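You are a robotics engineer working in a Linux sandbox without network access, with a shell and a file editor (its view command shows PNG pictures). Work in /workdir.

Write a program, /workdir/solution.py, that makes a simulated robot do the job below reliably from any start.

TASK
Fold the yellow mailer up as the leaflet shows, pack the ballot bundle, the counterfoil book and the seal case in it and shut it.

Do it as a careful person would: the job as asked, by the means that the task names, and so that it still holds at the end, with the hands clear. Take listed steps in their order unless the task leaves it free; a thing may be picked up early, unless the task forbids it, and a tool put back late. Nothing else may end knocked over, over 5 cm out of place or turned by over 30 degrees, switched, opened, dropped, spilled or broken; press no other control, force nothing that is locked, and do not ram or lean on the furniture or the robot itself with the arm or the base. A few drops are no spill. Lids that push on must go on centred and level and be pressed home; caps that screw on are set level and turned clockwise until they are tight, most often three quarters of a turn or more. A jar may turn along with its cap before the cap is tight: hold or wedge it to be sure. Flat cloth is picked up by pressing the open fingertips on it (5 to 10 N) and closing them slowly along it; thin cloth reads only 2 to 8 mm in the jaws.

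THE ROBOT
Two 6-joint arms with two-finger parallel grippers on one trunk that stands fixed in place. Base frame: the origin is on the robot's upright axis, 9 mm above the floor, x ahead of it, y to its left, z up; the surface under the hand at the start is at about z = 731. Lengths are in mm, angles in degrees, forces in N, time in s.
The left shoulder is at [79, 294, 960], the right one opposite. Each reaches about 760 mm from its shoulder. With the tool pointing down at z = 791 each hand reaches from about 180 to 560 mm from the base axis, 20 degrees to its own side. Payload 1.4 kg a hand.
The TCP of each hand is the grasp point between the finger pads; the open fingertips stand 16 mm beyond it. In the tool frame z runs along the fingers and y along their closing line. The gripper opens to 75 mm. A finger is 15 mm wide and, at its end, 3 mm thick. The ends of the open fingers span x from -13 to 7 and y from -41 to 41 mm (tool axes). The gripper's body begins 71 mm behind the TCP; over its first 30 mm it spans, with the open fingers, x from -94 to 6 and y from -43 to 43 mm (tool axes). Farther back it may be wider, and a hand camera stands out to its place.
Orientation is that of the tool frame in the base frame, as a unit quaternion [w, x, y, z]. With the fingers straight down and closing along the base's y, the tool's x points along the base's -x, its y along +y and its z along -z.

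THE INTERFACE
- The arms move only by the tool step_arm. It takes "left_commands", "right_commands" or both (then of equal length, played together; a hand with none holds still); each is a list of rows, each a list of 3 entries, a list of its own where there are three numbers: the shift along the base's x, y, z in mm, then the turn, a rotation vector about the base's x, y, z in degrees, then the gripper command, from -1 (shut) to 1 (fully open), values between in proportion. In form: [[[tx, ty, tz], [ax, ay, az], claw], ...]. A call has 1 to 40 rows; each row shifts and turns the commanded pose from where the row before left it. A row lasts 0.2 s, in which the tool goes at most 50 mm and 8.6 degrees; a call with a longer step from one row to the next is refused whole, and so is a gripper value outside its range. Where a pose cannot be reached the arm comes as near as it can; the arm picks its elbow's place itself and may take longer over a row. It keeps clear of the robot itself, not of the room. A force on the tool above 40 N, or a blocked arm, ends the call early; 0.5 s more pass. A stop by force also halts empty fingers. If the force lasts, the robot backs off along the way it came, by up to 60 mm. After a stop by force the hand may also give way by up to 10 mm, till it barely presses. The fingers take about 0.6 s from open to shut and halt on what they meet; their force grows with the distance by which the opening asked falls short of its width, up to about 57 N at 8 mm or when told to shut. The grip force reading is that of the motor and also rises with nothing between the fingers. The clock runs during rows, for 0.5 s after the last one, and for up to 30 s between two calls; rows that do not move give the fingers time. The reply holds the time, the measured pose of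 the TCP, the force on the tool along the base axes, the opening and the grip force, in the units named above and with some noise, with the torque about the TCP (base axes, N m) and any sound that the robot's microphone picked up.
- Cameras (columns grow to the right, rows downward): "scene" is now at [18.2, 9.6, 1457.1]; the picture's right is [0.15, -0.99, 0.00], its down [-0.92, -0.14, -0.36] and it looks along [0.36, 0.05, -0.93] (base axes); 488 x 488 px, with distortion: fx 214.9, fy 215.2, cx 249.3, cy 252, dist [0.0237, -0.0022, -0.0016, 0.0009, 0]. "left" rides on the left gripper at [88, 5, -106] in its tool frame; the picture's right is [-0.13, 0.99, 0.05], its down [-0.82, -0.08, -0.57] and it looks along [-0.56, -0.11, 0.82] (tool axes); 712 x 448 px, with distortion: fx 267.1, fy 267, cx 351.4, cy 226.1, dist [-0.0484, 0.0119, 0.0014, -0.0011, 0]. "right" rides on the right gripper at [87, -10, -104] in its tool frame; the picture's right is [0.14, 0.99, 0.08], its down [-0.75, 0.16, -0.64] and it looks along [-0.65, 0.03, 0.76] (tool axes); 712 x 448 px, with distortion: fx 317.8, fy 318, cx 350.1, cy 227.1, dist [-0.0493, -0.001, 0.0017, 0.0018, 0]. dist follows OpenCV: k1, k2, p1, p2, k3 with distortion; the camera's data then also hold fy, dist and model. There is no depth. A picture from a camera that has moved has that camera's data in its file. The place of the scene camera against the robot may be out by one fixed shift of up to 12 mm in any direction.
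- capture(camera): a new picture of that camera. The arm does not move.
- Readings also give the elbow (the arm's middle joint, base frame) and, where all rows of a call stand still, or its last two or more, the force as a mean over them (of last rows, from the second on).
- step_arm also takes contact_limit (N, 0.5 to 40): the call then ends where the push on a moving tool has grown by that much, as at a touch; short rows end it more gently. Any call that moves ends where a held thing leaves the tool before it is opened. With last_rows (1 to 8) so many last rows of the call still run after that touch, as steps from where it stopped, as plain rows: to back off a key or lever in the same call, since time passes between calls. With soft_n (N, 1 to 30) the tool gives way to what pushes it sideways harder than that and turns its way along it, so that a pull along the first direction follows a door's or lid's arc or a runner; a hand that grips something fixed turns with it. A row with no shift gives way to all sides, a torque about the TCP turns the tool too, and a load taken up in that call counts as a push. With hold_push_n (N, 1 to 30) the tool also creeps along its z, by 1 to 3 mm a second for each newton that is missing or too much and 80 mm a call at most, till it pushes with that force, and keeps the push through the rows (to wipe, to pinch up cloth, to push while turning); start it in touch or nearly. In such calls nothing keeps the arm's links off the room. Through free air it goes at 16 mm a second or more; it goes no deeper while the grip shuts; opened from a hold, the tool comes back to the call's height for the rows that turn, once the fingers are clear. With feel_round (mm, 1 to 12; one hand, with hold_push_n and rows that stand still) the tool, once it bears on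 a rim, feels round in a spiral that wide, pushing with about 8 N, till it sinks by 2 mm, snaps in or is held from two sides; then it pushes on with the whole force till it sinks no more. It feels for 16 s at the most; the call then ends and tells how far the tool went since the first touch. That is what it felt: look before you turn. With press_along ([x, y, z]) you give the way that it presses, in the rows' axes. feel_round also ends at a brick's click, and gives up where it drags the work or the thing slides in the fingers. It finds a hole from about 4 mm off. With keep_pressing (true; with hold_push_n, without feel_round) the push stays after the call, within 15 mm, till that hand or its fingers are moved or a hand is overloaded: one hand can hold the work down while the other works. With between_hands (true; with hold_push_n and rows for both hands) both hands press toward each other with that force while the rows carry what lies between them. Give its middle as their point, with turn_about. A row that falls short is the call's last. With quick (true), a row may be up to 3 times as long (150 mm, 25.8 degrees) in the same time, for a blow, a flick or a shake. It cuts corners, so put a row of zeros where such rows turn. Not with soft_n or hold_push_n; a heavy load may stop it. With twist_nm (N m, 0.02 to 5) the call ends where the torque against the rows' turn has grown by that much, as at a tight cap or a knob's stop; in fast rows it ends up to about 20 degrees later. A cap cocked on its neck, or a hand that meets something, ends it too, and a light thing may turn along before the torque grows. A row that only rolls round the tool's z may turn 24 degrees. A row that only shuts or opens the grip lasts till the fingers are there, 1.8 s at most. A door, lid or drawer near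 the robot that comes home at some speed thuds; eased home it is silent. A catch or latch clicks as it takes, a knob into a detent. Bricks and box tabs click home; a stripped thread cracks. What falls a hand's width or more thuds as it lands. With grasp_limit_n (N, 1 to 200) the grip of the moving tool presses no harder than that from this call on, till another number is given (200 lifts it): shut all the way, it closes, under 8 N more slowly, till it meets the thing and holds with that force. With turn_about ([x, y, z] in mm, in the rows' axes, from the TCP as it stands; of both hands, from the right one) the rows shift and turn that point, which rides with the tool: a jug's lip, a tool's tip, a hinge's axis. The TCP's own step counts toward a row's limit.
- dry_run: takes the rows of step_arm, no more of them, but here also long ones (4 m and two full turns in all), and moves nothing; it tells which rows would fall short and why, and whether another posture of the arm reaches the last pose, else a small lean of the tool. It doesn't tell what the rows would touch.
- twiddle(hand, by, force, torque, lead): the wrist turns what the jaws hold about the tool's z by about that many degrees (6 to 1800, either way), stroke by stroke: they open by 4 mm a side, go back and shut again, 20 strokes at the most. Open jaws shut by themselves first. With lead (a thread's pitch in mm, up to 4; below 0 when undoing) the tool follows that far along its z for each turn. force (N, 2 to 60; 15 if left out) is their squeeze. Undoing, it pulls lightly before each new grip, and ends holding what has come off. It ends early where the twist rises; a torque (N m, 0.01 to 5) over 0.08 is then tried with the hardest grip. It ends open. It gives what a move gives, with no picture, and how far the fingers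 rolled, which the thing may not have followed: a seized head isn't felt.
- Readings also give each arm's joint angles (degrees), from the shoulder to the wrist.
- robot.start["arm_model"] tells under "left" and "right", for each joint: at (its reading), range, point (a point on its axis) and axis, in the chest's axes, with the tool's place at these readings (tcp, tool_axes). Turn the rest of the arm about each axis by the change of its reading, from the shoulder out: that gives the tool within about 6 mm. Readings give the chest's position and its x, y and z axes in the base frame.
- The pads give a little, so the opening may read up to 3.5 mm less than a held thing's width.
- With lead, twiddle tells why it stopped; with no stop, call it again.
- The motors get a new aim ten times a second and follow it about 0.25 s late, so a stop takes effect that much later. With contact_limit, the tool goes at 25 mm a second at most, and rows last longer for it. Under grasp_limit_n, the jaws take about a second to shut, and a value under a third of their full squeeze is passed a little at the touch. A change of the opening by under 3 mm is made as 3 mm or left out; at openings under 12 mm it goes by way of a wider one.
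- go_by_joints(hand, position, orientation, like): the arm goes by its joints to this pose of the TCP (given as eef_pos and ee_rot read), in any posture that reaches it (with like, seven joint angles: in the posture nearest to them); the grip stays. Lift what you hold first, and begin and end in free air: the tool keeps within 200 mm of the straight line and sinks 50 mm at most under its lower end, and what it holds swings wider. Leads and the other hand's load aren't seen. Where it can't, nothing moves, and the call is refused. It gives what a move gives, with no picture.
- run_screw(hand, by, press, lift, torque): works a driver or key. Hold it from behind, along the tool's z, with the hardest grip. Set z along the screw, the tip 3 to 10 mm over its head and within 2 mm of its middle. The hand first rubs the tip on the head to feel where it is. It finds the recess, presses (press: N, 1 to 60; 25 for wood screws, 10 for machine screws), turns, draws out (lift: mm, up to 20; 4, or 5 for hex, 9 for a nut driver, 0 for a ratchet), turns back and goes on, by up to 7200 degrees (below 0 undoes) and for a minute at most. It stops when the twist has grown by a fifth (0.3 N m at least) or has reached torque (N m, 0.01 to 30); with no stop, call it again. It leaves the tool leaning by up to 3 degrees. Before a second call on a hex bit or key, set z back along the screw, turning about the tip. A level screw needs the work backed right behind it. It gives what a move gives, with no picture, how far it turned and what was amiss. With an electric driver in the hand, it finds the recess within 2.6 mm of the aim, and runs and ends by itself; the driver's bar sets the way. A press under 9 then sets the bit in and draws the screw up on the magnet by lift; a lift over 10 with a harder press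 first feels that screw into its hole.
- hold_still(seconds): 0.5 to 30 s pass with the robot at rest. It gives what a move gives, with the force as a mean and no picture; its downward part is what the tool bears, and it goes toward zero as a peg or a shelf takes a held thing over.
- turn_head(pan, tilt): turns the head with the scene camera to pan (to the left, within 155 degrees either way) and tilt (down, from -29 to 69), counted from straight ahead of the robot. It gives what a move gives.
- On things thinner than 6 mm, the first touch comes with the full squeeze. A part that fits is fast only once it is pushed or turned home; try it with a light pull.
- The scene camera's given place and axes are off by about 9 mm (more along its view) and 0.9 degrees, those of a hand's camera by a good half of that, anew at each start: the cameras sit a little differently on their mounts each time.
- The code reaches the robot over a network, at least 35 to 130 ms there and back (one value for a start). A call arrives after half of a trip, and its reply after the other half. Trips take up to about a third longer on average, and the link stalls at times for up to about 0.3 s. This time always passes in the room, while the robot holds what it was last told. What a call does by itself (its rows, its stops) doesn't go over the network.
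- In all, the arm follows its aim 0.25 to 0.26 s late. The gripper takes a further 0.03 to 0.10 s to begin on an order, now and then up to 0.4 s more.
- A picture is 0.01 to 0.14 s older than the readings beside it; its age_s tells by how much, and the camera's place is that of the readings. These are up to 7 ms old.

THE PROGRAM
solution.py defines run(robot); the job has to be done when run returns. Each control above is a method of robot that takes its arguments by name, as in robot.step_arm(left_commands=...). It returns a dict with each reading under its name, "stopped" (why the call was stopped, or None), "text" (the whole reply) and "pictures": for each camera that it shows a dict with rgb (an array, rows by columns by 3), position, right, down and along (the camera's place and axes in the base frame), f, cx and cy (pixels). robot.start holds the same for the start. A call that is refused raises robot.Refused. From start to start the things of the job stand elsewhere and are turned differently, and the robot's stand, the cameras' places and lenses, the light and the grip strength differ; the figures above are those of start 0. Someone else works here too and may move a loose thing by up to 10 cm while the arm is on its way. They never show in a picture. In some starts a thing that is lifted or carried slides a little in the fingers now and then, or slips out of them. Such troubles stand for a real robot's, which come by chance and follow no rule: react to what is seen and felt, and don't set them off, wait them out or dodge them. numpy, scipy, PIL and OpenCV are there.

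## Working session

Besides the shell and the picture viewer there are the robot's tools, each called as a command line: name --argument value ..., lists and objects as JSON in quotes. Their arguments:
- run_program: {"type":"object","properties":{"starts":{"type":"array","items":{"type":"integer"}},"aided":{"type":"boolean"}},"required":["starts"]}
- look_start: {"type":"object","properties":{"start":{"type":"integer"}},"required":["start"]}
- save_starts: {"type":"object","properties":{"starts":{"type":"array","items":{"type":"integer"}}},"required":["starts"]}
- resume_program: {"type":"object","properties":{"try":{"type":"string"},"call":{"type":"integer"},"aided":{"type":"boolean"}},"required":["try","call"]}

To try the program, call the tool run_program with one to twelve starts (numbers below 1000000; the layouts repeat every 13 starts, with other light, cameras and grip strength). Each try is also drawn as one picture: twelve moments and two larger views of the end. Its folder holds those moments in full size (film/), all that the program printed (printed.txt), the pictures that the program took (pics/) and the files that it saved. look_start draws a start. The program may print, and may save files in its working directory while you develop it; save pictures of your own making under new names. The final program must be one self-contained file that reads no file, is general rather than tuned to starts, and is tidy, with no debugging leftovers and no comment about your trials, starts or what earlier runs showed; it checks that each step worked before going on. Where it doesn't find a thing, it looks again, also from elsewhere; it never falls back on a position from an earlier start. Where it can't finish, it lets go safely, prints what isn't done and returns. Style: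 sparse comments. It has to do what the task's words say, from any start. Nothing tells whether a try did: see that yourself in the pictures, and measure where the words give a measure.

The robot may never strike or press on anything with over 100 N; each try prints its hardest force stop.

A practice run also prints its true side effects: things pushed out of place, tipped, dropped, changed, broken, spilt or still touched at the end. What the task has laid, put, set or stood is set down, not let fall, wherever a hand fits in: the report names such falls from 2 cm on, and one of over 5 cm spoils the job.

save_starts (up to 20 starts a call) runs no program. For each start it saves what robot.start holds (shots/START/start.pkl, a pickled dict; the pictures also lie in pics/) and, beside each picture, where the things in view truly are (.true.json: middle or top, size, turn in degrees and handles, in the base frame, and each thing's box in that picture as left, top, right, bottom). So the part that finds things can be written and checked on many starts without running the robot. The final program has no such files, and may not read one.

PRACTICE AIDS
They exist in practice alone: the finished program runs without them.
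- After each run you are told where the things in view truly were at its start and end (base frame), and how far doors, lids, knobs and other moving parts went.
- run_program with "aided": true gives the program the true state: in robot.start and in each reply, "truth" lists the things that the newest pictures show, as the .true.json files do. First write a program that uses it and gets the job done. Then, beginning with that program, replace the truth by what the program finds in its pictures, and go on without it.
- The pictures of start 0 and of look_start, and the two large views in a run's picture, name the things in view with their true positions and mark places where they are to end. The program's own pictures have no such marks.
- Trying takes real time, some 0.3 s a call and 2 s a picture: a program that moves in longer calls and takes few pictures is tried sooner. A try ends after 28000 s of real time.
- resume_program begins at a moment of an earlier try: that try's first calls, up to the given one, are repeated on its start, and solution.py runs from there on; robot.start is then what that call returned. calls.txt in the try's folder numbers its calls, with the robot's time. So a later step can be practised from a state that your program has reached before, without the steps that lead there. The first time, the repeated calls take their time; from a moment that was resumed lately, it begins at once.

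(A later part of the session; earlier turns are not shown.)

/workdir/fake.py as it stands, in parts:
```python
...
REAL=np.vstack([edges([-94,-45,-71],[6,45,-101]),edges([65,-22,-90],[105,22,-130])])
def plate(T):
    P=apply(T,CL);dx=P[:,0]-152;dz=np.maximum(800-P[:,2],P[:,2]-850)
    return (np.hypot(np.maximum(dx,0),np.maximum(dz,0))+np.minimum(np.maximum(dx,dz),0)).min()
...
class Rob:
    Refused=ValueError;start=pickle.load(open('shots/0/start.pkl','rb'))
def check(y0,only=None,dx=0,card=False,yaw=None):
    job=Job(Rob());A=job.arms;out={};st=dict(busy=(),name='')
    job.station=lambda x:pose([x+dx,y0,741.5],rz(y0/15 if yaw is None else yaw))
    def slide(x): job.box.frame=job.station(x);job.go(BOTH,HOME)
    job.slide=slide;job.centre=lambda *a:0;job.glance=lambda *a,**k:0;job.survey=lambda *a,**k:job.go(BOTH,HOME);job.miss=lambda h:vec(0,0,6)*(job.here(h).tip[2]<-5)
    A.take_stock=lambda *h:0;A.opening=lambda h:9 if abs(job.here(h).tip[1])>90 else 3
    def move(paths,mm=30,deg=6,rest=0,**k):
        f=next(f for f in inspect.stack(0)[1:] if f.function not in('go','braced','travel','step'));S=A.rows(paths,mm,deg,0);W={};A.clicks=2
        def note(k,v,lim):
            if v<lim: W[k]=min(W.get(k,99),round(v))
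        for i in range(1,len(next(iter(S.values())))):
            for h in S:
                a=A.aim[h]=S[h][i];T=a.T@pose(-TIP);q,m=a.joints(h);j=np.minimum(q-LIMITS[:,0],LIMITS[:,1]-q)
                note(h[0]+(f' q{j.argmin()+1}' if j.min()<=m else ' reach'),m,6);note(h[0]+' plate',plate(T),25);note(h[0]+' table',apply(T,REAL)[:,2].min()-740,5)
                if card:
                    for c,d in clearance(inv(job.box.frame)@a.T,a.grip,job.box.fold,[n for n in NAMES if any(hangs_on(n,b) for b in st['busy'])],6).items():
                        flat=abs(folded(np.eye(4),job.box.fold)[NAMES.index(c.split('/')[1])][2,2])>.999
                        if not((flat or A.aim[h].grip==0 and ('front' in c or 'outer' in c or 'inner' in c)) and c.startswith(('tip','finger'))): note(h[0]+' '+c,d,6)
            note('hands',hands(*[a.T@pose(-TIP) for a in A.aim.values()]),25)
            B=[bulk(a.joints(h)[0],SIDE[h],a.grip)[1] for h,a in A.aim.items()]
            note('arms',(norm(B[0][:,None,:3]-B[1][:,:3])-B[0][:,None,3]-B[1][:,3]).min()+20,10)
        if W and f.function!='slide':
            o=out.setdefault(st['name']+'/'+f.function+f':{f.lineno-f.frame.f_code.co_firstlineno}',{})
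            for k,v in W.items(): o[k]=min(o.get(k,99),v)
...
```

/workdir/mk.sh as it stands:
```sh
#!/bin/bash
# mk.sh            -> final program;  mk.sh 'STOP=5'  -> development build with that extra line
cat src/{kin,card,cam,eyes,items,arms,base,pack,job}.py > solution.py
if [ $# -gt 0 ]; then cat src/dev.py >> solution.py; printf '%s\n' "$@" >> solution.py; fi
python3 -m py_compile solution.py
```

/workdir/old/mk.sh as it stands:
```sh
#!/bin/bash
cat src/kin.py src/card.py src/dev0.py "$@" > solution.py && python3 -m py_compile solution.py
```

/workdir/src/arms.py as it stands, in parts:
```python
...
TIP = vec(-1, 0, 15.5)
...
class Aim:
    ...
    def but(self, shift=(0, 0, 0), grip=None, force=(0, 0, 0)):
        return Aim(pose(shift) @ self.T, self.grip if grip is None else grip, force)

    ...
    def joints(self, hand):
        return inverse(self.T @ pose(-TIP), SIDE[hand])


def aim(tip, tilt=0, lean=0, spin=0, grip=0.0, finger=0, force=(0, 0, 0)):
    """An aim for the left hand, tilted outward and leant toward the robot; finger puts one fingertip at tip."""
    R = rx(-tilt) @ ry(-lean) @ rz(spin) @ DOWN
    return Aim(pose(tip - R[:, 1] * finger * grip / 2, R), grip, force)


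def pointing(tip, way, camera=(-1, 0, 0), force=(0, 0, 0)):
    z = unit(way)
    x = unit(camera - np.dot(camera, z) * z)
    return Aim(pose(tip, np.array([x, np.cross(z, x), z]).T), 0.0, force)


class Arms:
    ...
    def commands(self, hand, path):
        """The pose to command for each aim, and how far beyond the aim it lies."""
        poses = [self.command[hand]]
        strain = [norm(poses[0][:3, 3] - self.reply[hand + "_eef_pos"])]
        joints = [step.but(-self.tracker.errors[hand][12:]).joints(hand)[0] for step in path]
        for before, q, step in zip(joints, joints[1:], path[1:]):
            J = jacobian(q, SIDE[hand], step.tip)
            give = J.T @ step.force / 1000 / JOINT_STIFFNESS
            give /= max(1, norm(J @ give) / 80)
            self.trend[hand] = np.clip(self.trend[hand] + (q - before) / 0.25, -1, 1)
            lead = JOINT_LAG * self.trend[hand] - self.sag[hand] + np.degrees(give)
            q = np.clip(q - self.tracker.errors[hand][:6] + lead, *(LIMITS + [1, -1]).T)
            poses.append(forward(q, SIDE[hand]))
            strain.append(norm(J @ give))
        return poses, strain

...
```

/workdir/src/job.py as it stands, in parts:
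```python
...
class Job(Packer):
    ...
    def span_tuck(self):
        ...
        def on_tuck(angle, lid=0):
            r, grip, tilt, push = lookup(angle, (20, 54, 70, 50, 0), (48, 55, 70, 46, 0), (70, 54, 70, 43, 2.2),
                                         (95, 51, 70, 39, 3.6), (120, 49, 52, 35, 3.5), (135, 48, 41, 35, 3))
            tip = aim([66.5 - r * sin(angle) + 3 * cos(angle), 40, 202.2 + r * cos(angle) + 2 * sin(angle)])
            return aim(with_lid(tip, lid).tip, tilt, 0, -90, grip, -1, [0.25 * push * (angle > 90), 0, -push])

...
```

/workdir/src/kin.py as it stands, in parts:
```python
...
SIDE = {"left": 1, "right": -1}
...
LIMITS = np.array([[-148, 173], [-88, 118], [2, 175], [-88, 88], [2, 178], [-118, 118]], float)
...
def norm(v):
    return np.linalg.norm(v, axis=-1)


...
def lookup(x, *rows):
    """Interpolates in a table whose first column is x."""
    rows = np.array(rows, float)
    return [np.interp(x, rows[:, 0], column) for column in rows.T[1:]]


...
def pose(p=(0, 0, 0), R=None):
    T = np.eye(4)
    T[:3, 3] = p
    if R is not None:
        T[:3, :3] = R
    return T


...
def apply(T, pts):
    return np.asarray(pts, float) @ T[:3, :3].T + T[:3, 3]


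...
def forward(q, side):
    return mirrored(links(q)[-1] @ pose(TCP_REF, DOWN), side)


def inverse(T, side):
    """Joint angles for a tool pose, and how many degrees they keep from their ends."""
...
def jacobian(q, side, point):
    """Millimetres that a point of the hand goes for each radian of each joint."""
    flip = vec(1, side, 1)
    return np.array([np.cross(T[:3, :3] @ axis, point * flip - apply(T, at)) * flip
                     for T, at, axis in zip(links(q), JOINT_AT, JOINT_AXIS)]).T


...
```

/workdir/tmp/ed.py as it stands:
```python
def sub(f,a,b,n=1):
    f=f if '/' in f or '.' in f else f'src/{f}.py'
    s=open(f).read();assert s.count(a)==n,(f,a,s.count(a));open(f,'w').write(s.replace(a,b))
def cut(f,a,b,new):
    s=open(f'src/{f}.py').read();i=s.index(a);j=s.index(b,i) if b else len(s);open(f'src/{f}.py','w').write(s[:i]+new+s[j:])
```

```bash
cd /workdir && ./mk.sh; python3 fake.py '
for v in (40,50):
 for tilt in (46,50,55,60,65):
  for lean in (0,8):
    a=aim([50.8,v,253.6],tilt,lean,-90,70,-1)
    builtins.print(v,tilt,lean,[[round(b.of("right").within(pose([410+dx,y,z],rz(yaw))).joints("right")[1]) for b in (a.but([-30,170,-40]),a.but([0,85,0]),a)] for dx,y,z,yaw in ((0,0,742,0),(0,0,752,0),(13,18,752,5),(13,-18,752,5),(-13,18,752,-5))])
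'; ./mk.sh 'ONCE=3'
```

```text
40 46 0 [[10, 8, 16], [8, 5, 13], [-2, -13, -15], [-8, -17, -9], [20, 20, 26]]
40 46 8 [[25, 26, 34], [23, 23, 31], [16, 14, 18], [10, 9, 20], [34, 34, 40]]
40 50 0 [[9, 10, 21], [7, 8, 19], [-3, -12, -7], [-10, -17, -6], [21, 23, 32]]
40 50 8 [[25, 29, 39], [23, 26, 36], [16, 17, 27], [9, 11, 24], [35, 38, 46]]
40 55 0 [[8, 13, 28], [6, 10, 25], [-5, -12, 3], [-14, -18, 4], [21, 27, 39]]
40 55 8 [[25, 33, 41], [23, 30, 41], [16, 21, 34], [7, 14, 30], [34, 39, 46]]
40 60 0 [[5, 15, 32], [3, 13, 32], [-8, -5, 13], [-18, -19, 11], [21, 30, 35]]
40 60 8 [[24, 31, 36], [22, 31, 36], [15, 25, 35], [4, 16, 32], [29, 34, 42]]
40 65 0 [[2, 17, 27], [-1, 15, 27], [-12, -2, 24], [-24, -21, 17], [19, 25, 31]]
40 65 8 [[23, 25, 32], [21, 25, 32], [13, 25, 30], [0, 18, 27], [24, 29, 38]]
50 46 0 [[8, 7, 16], [6, 4, 13], [-4, -14, -14], [-11, -18, -9], [19, 18, 26]]
50 46 8 [[23, 25, 33], [21, 22, 31], [14, 12, 19], [8, 7, 19], [32, 33, 40]]
50 50 0 [[7, 9, 20], [5, 6, 18], [-5, -14, -6], [-13, -19, -7], [19, 22, 31]]
50 50 8 [[23, 27, 38], [21, 25, 36], [14, 15, 26], [6, 9, 23], [33, 37, 45]]
50 55 0 [[5, 11, 26], [3, 8, 24], [-8, -14, 3], [-17, -20, 2], [19, 25, 38]]
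50 55 8 [[23, 31, 41], [20, 28, 41], [13, 19, 33], [4, 11, 28], [34, 39, 45]]
50 60 0 [[3, 13, 31], [0, 10, 30], [-11, -10, 13], [-22, -21, 8], [18, 29, 35]]
50 60 8 [[21, 30, 36], [19, 30, 36], [11, 22, 34], [1, 13, 32], [28, 33, 41]]
50 65 0 [[-2, 14, 26], [-4, 11, 26], [-16, -7, 23], [-28, -23, 14], [16, 25, 30]]
50 65 8 [[19, 25, 31], [17, 25, 31], [9, 24, 29], [-4, 14, 27], [23, 28, 37]]
```

```bash
cd /workdir && cat > tmp/e.py <<'EOF'
exec(open('tmp/ed.py').read())
sub('job','''            r, grip, tilt, push = lookup(angle, (20, 54, 70, 50, 0), (48, 55, 70, 46, 0), (70, 54, 70, 43, 2.2),
                                         (95, 51, 70, 39, 3.6), (120, 49, 52, 35, 3.5), (135, 48, 41, 35, 3))''','''            r, grip, push, *attitude = lookup(angle, (20, 54, 70, 0, 53, 9), (48, 55, 70, 0, 48, 5), (70, 54, 70, 2.2, 43, 0),
                                              (95, 51, 70, 3.6, 39, 0), (120, 49, 52, 3.5, 35, 0), (135, 48, 41, 3, 35, 0))''')
sub('job','.tip, tilt, 0, -90, grip, -1,','.tip, *attitude, -90, grip, -1,')
sub('fake.py','def check(y0,only=None,dx=0,card=False,yaw=None):','def check(y0,only=None,dx=0,card=False,yaw=None,z=741.5,lim=6):')
sub('fake.py','pose([x+dx,y0,741.5]','pose([x+dx,y0,z]')
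sub('fake.py',"' reach'),m,6);note(h[0]+' plate',plate(T),25);note(h[0]+' table',apply(T,REAL)[:,2].min()-740,5)","' reach'),m,lim);note(h[0]+' plate',plate(T),lim+12);note(h[0]+' table',apply(T,REAL)[:,2].min()-z+1.5,5)")
EOF
python3 tmp/e.py; ./mk.sh;  python3 fake.py '
for y,dx,yaw,z in ((14,10,4,752),(-14,10,-4,752),(14,-10,4,752),(-14,-10,-4,752),(14,-10,-4,732),(-14,-10,4,732),(14,10,-4,732),(-14,10,4,732)): builtins.print("#",y,dx,yaw,z);check(y,None,dx,yaw=yaw,z=z,lim=2)' | cut -c1-150 | head -70; ./mk.sh 'ONCE=3'
```

```text
# 14 10 4 752
14 fold_earsr/fold_ears:14 {'r q4': -3}
14 fold_wingr/fold_wing:10 {'r q4': -12}
14 crease_tuck/crease_tuck:7 {'r q4': 1}
# -14 10 -4 752
-14 lift_wing/lift_wing:13 {'l reach': -5}
-14 lift_wing/leave:2 {'l reach': -5}
-14 raise_back/raise_back:8 {'l reach': 1}
-14 fold_earsl/fold_ears:14 {'l q4': -3}
-14 fold_wingl/fold_wing:10 {'l q4': -12}
# 14 -10 4 752
14 raise_front/raise_front:13 {'l plate': 13}
14 fold_earsl/fold_ears:14 {'l q3': -1}
14 fold_earsl/fold_ears:15 {'l q3': 1}
14 fold_wingr/fold_wing:10 {'r q4': -1}
# -14 -10 -4 752
-14 fold_earsr/fold_ears:14 {'r q3': -1}
-14 fold_earsr/fold_ears:15 {'r q3': 1}
-14 fold_wingl/fold_wing:10 {'l q4': -1}
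# 14 -10 -4 732
14 raise_back/raise_back:8 {'l reach': 2}
14 fold_earsr/fold_ears:14 {'r q6': -6, 'r plate': 14}
14 fold_earsr/fold_ears:15 {'r q6': -3}
14 fold_wingl/fold_wing:10 {'l q4': -6}
# -14 -10 4 732
-14 raise_front/raise_front:13 {'l plate': 13}
-14 fold_earsl/fold_ears:14 {'l q6': -6, 'l plate': 14}
-14 fold_earsl/fold_ears:15 {'l q6': -3}
-14 fold_wingr/fold_wing:10 {'r q4': -6}
# 14 10 -4 732
14 raise_back/raise_back:8 {'l reach': -16}
14 fold_earsr/fold_ears:14 {'r q6': -3}
14 fold_earsr/fold_ears:15 {'r q6': -1}
14 fold_earsl/fold_ears:14 {'l q4': -4}
14 fold_wingl/fold_wing:10 {'l q4': -16, 'l reach': -15}
14 fold_wingl/fold_wing:11 {'l q4': 1}
# -14 10 4 732
-14 fold_earsr/fold_ears:14 {'r q4': -4}
-14 fold_earsl/fold_ears:14 {'l q6': -3}
-14 fold_earsl/fold_ears:15 {'l q6': -1}
-14 fold_wingr/fold_wing:10 {'r q4': -16, 'r reach': -15}
-14 fold_wingr/fold_wing:11 {'r q4': 1}
```

```bash
cd /workdir && sed -n '/^JOINT_AT/,/^def bulk/p' src/kin.py | head -80; grep -n "LIMITS" src/kin.py | head -3
```

```text
JOINT_AT = np.array([[60, 300, 919], [80, 300, 960], [80, 300, 1224],
                     [325, 300, 1284], [325, 300, 1210], [325, 300, 1210]], float)
JOINT_AXIS = np.array([[0, 0, -1], [0, 1, 0], [0, 1, 0], [0, 1, 0], [1, 0, 0], [0, 0, 1]], float)
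TCP_REF = np.array([281, 300, 1043.7])
TRUNK_EDGE = np.array([163, 0, 850.0])


def vec(*a):
    return np.array(a, float)


def norm(v):
    return np.linalg.norm(v, axis=-1)


def unit(v):
    return np.asarray(v, float) / np.maximum(norm(v), 1e-9)[..., None]


def dot(a, b):
    return np.sum(a * b, -1)


def lookup(x, *rows):
    """Interpolates in a table whose first column is x."""
    rows = np.array(rows, float)
    return [np.interp(x, rows[:, 0], column) for column in rows.T[1:]]


def rot(v):
    return cv2.Rodrigues(np.radians(np.asarray(v, float)))[0]


def rotvec(R):
    return Rotation.from_matrix(R).as_rotvec(degrees=True)


def rx(a):
    return rot([a, 0, 0])


def ry(a):
    return rot([0, a, 0])


def rz(a):
    return rot([0, 0, a])


def sin(a):
    return np.sin(np.radians(a))


def cos(a):
    return np.cos(np.radians(a))


def atan(y, x):
    return np.degrees(np.arctan2(y, x))


def wrap(a):
    return (a + 180) % 360 - 180


def pose(p=(0, 0, 0), R=None):
    T = np.eye(4)
    T[:3, 3] = p
    if R is not None:
        T[:3, :3] = R
    return T


def heading(T):
    return atan(T[1, 0], T[0, 0])


def inv(T):
    return pose(-T[:3, :3].T @ T[:3, 3], T[:3, :3].T)

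12:LIMITS = np.array([[-148, 173], [-88, 118], [2, 175], [-88, 88], [2, 178], [-118, 118]], float)
149:    return q, min(np.min(q - LIMITS[:, 0]), np.min(LIMITS[:, 1] - q), 264 + fore - span)
```

```bash
cd /workdir && sed -n '128,160p' src/kin.py
```

```text
        frames.append(T)
    return frames


def forward(q, side):
    return mirrored(links(q)[-1] @ pose(TCP_REF, DOWN), side)


def inverse(T, side):
    """Joint angles for a tool pose, and how many degrees they keep from their ends."""
    T = mirrored(T, side)
    w = apply(T, [-44, 0, -166.3]) - [60, 300, 960]
    turn = atan(w[1], w[0])
    M = rz(-turn) @ T[:3, :3] @ DOWN
    pitch, swing, roll = atan(M[0, 2], M[2, 2]), atan(-M[1, 2], np.hypot(M[1, 0], M[1, 1])), atan(M[1, 0], M[1, 1])
    r, z = np.hypot(w[0], w[1]) - 20 + 74 * sin(pitch), w[2] + 74 * cos(pitch)
    fore, span = np.hypot(245, 60), np.hypot(r, z)
    bend = np.degrees(np.arccos(np.clip((span ** 2 - 264 ** 2 - fore ** 2) / (2 * 264 * fore), -1, 1)))
    q2 = atan(r, z) - atan(fore * sin(bend), 264 + fore * cos(bend))
    q3 = bend + atan(60, 245)
    q = vec(-turn, q2, q3, pitch + 180 - q2 - q3, 90 + swing, roll)
    return q, min(np.min(q - LIMITS[:, 0]), np.min(LIMITS[:, 1] - q), 264 + fore - span)


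def jacobian(q, side, point):
    """Millimetres that a point of the hand goes for each radian of each joint."""
    flip = vec(1, side, 1)
    return np.array([np.cross(T[:3, :3] @ axis, point * flip - apply(T, at)) * flip
                     for T, at, axis in zip(links(q), JOINT_AT, JOINT_AXIS)]).T


def bulk(q, side, opening):
    """Balls (centre, radius) that fill the gripper, and those that fill the rest of the arm."""
```

```bash
cd /workdir && cat > tmp/e.py <<'EOF'
exec(open('tmp/ed.py').read())
sub('arms','''        return inverse(self.T @ pose(-TIP), SIDE[hand])
''','''        return inverse(self.T @ pose(-TIP), SIDE[hand])

    def nearest_joints(self, hand):
        """Near the joints' ends the fingertips keep their place and the hand gives up some of its attitude."""
        low, high = (LIMITS + [2, -2]).T + [[0, 0, 22, 0, 0, 0], [0] * 6]
        q = np.clip(self.joints(hand)[0], low, high)
        for _ in range(6):
            tip = apply(forward(q, SIDE[hand]), TIP)
            if norm(self.tip - tip) < 0.2:
                break
            J = jacobian(q, SIDE[hand], tip) * ((low < q) & (q < high))
            q = np.clip(q + np.degrees(J.T @ np.linalg.solve(J @ J.T + 400 * np.eye(3), self.tip - tip)), low, high)
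        return q
''')
sub('arms','step.but(-self.tracker.errors[hand][12:]).joints(hand)[0] for','step.but(-self.tracker.errors[hand][12:]).nearest_joints(hand) for')
EOF
python3 tmp/e.py; ./mk.sh;  python3 fake.py '
a=aim([50.8,40,253.6],50,0,-90,70,-1)
for x in (410,420,430,440,460):
    b=a.but([0,85,0]).within(pose([x,18,752],rz(-5)));q=b.nearest_joints("left");T=forward(q,1)@pose(TIP);builtins.print(b.joints("left")[0].round(),q.round(),(T[:3,3]-b.tip).round(1),rotvec(T[:3,:3]@b.T[:3,:3].T).round(1))
'; ./mk.sh 'ONCE=3'
```

```text
[  7.  52.  27.  99.  40. -87.] [  7.  43.  44.  86.  40. -81.] [-0.1  0.  -0. ] [-0.2 -0.2  4.3]
[  7.  59.  14. 105.  40. -88.] [ 12.  50.  26.  86.  64. -16.] [ 0.6 -0.2  0.1] [15.1 26.6 53.3]
[  6.  59.  14. 105.  40. -88.] [ 10.  51.  26.  86.  54. -39.] [ 0.1 -0.   0. ] [ 9.3 17.4 34.1]
[  6.  60.  14. 105.  40. -88.] [  8.  51.  26.  86.  48. -55.] [ 0.1 -0.1  0. ] [ 5.5  8.3 21.9]
[  6.  61.  14. 104.  40. -88.] [  6.  53.  26.  86.  41. -81.] [-0.1  0.  -0. ] [-0.8 -7.8  4.9]
```

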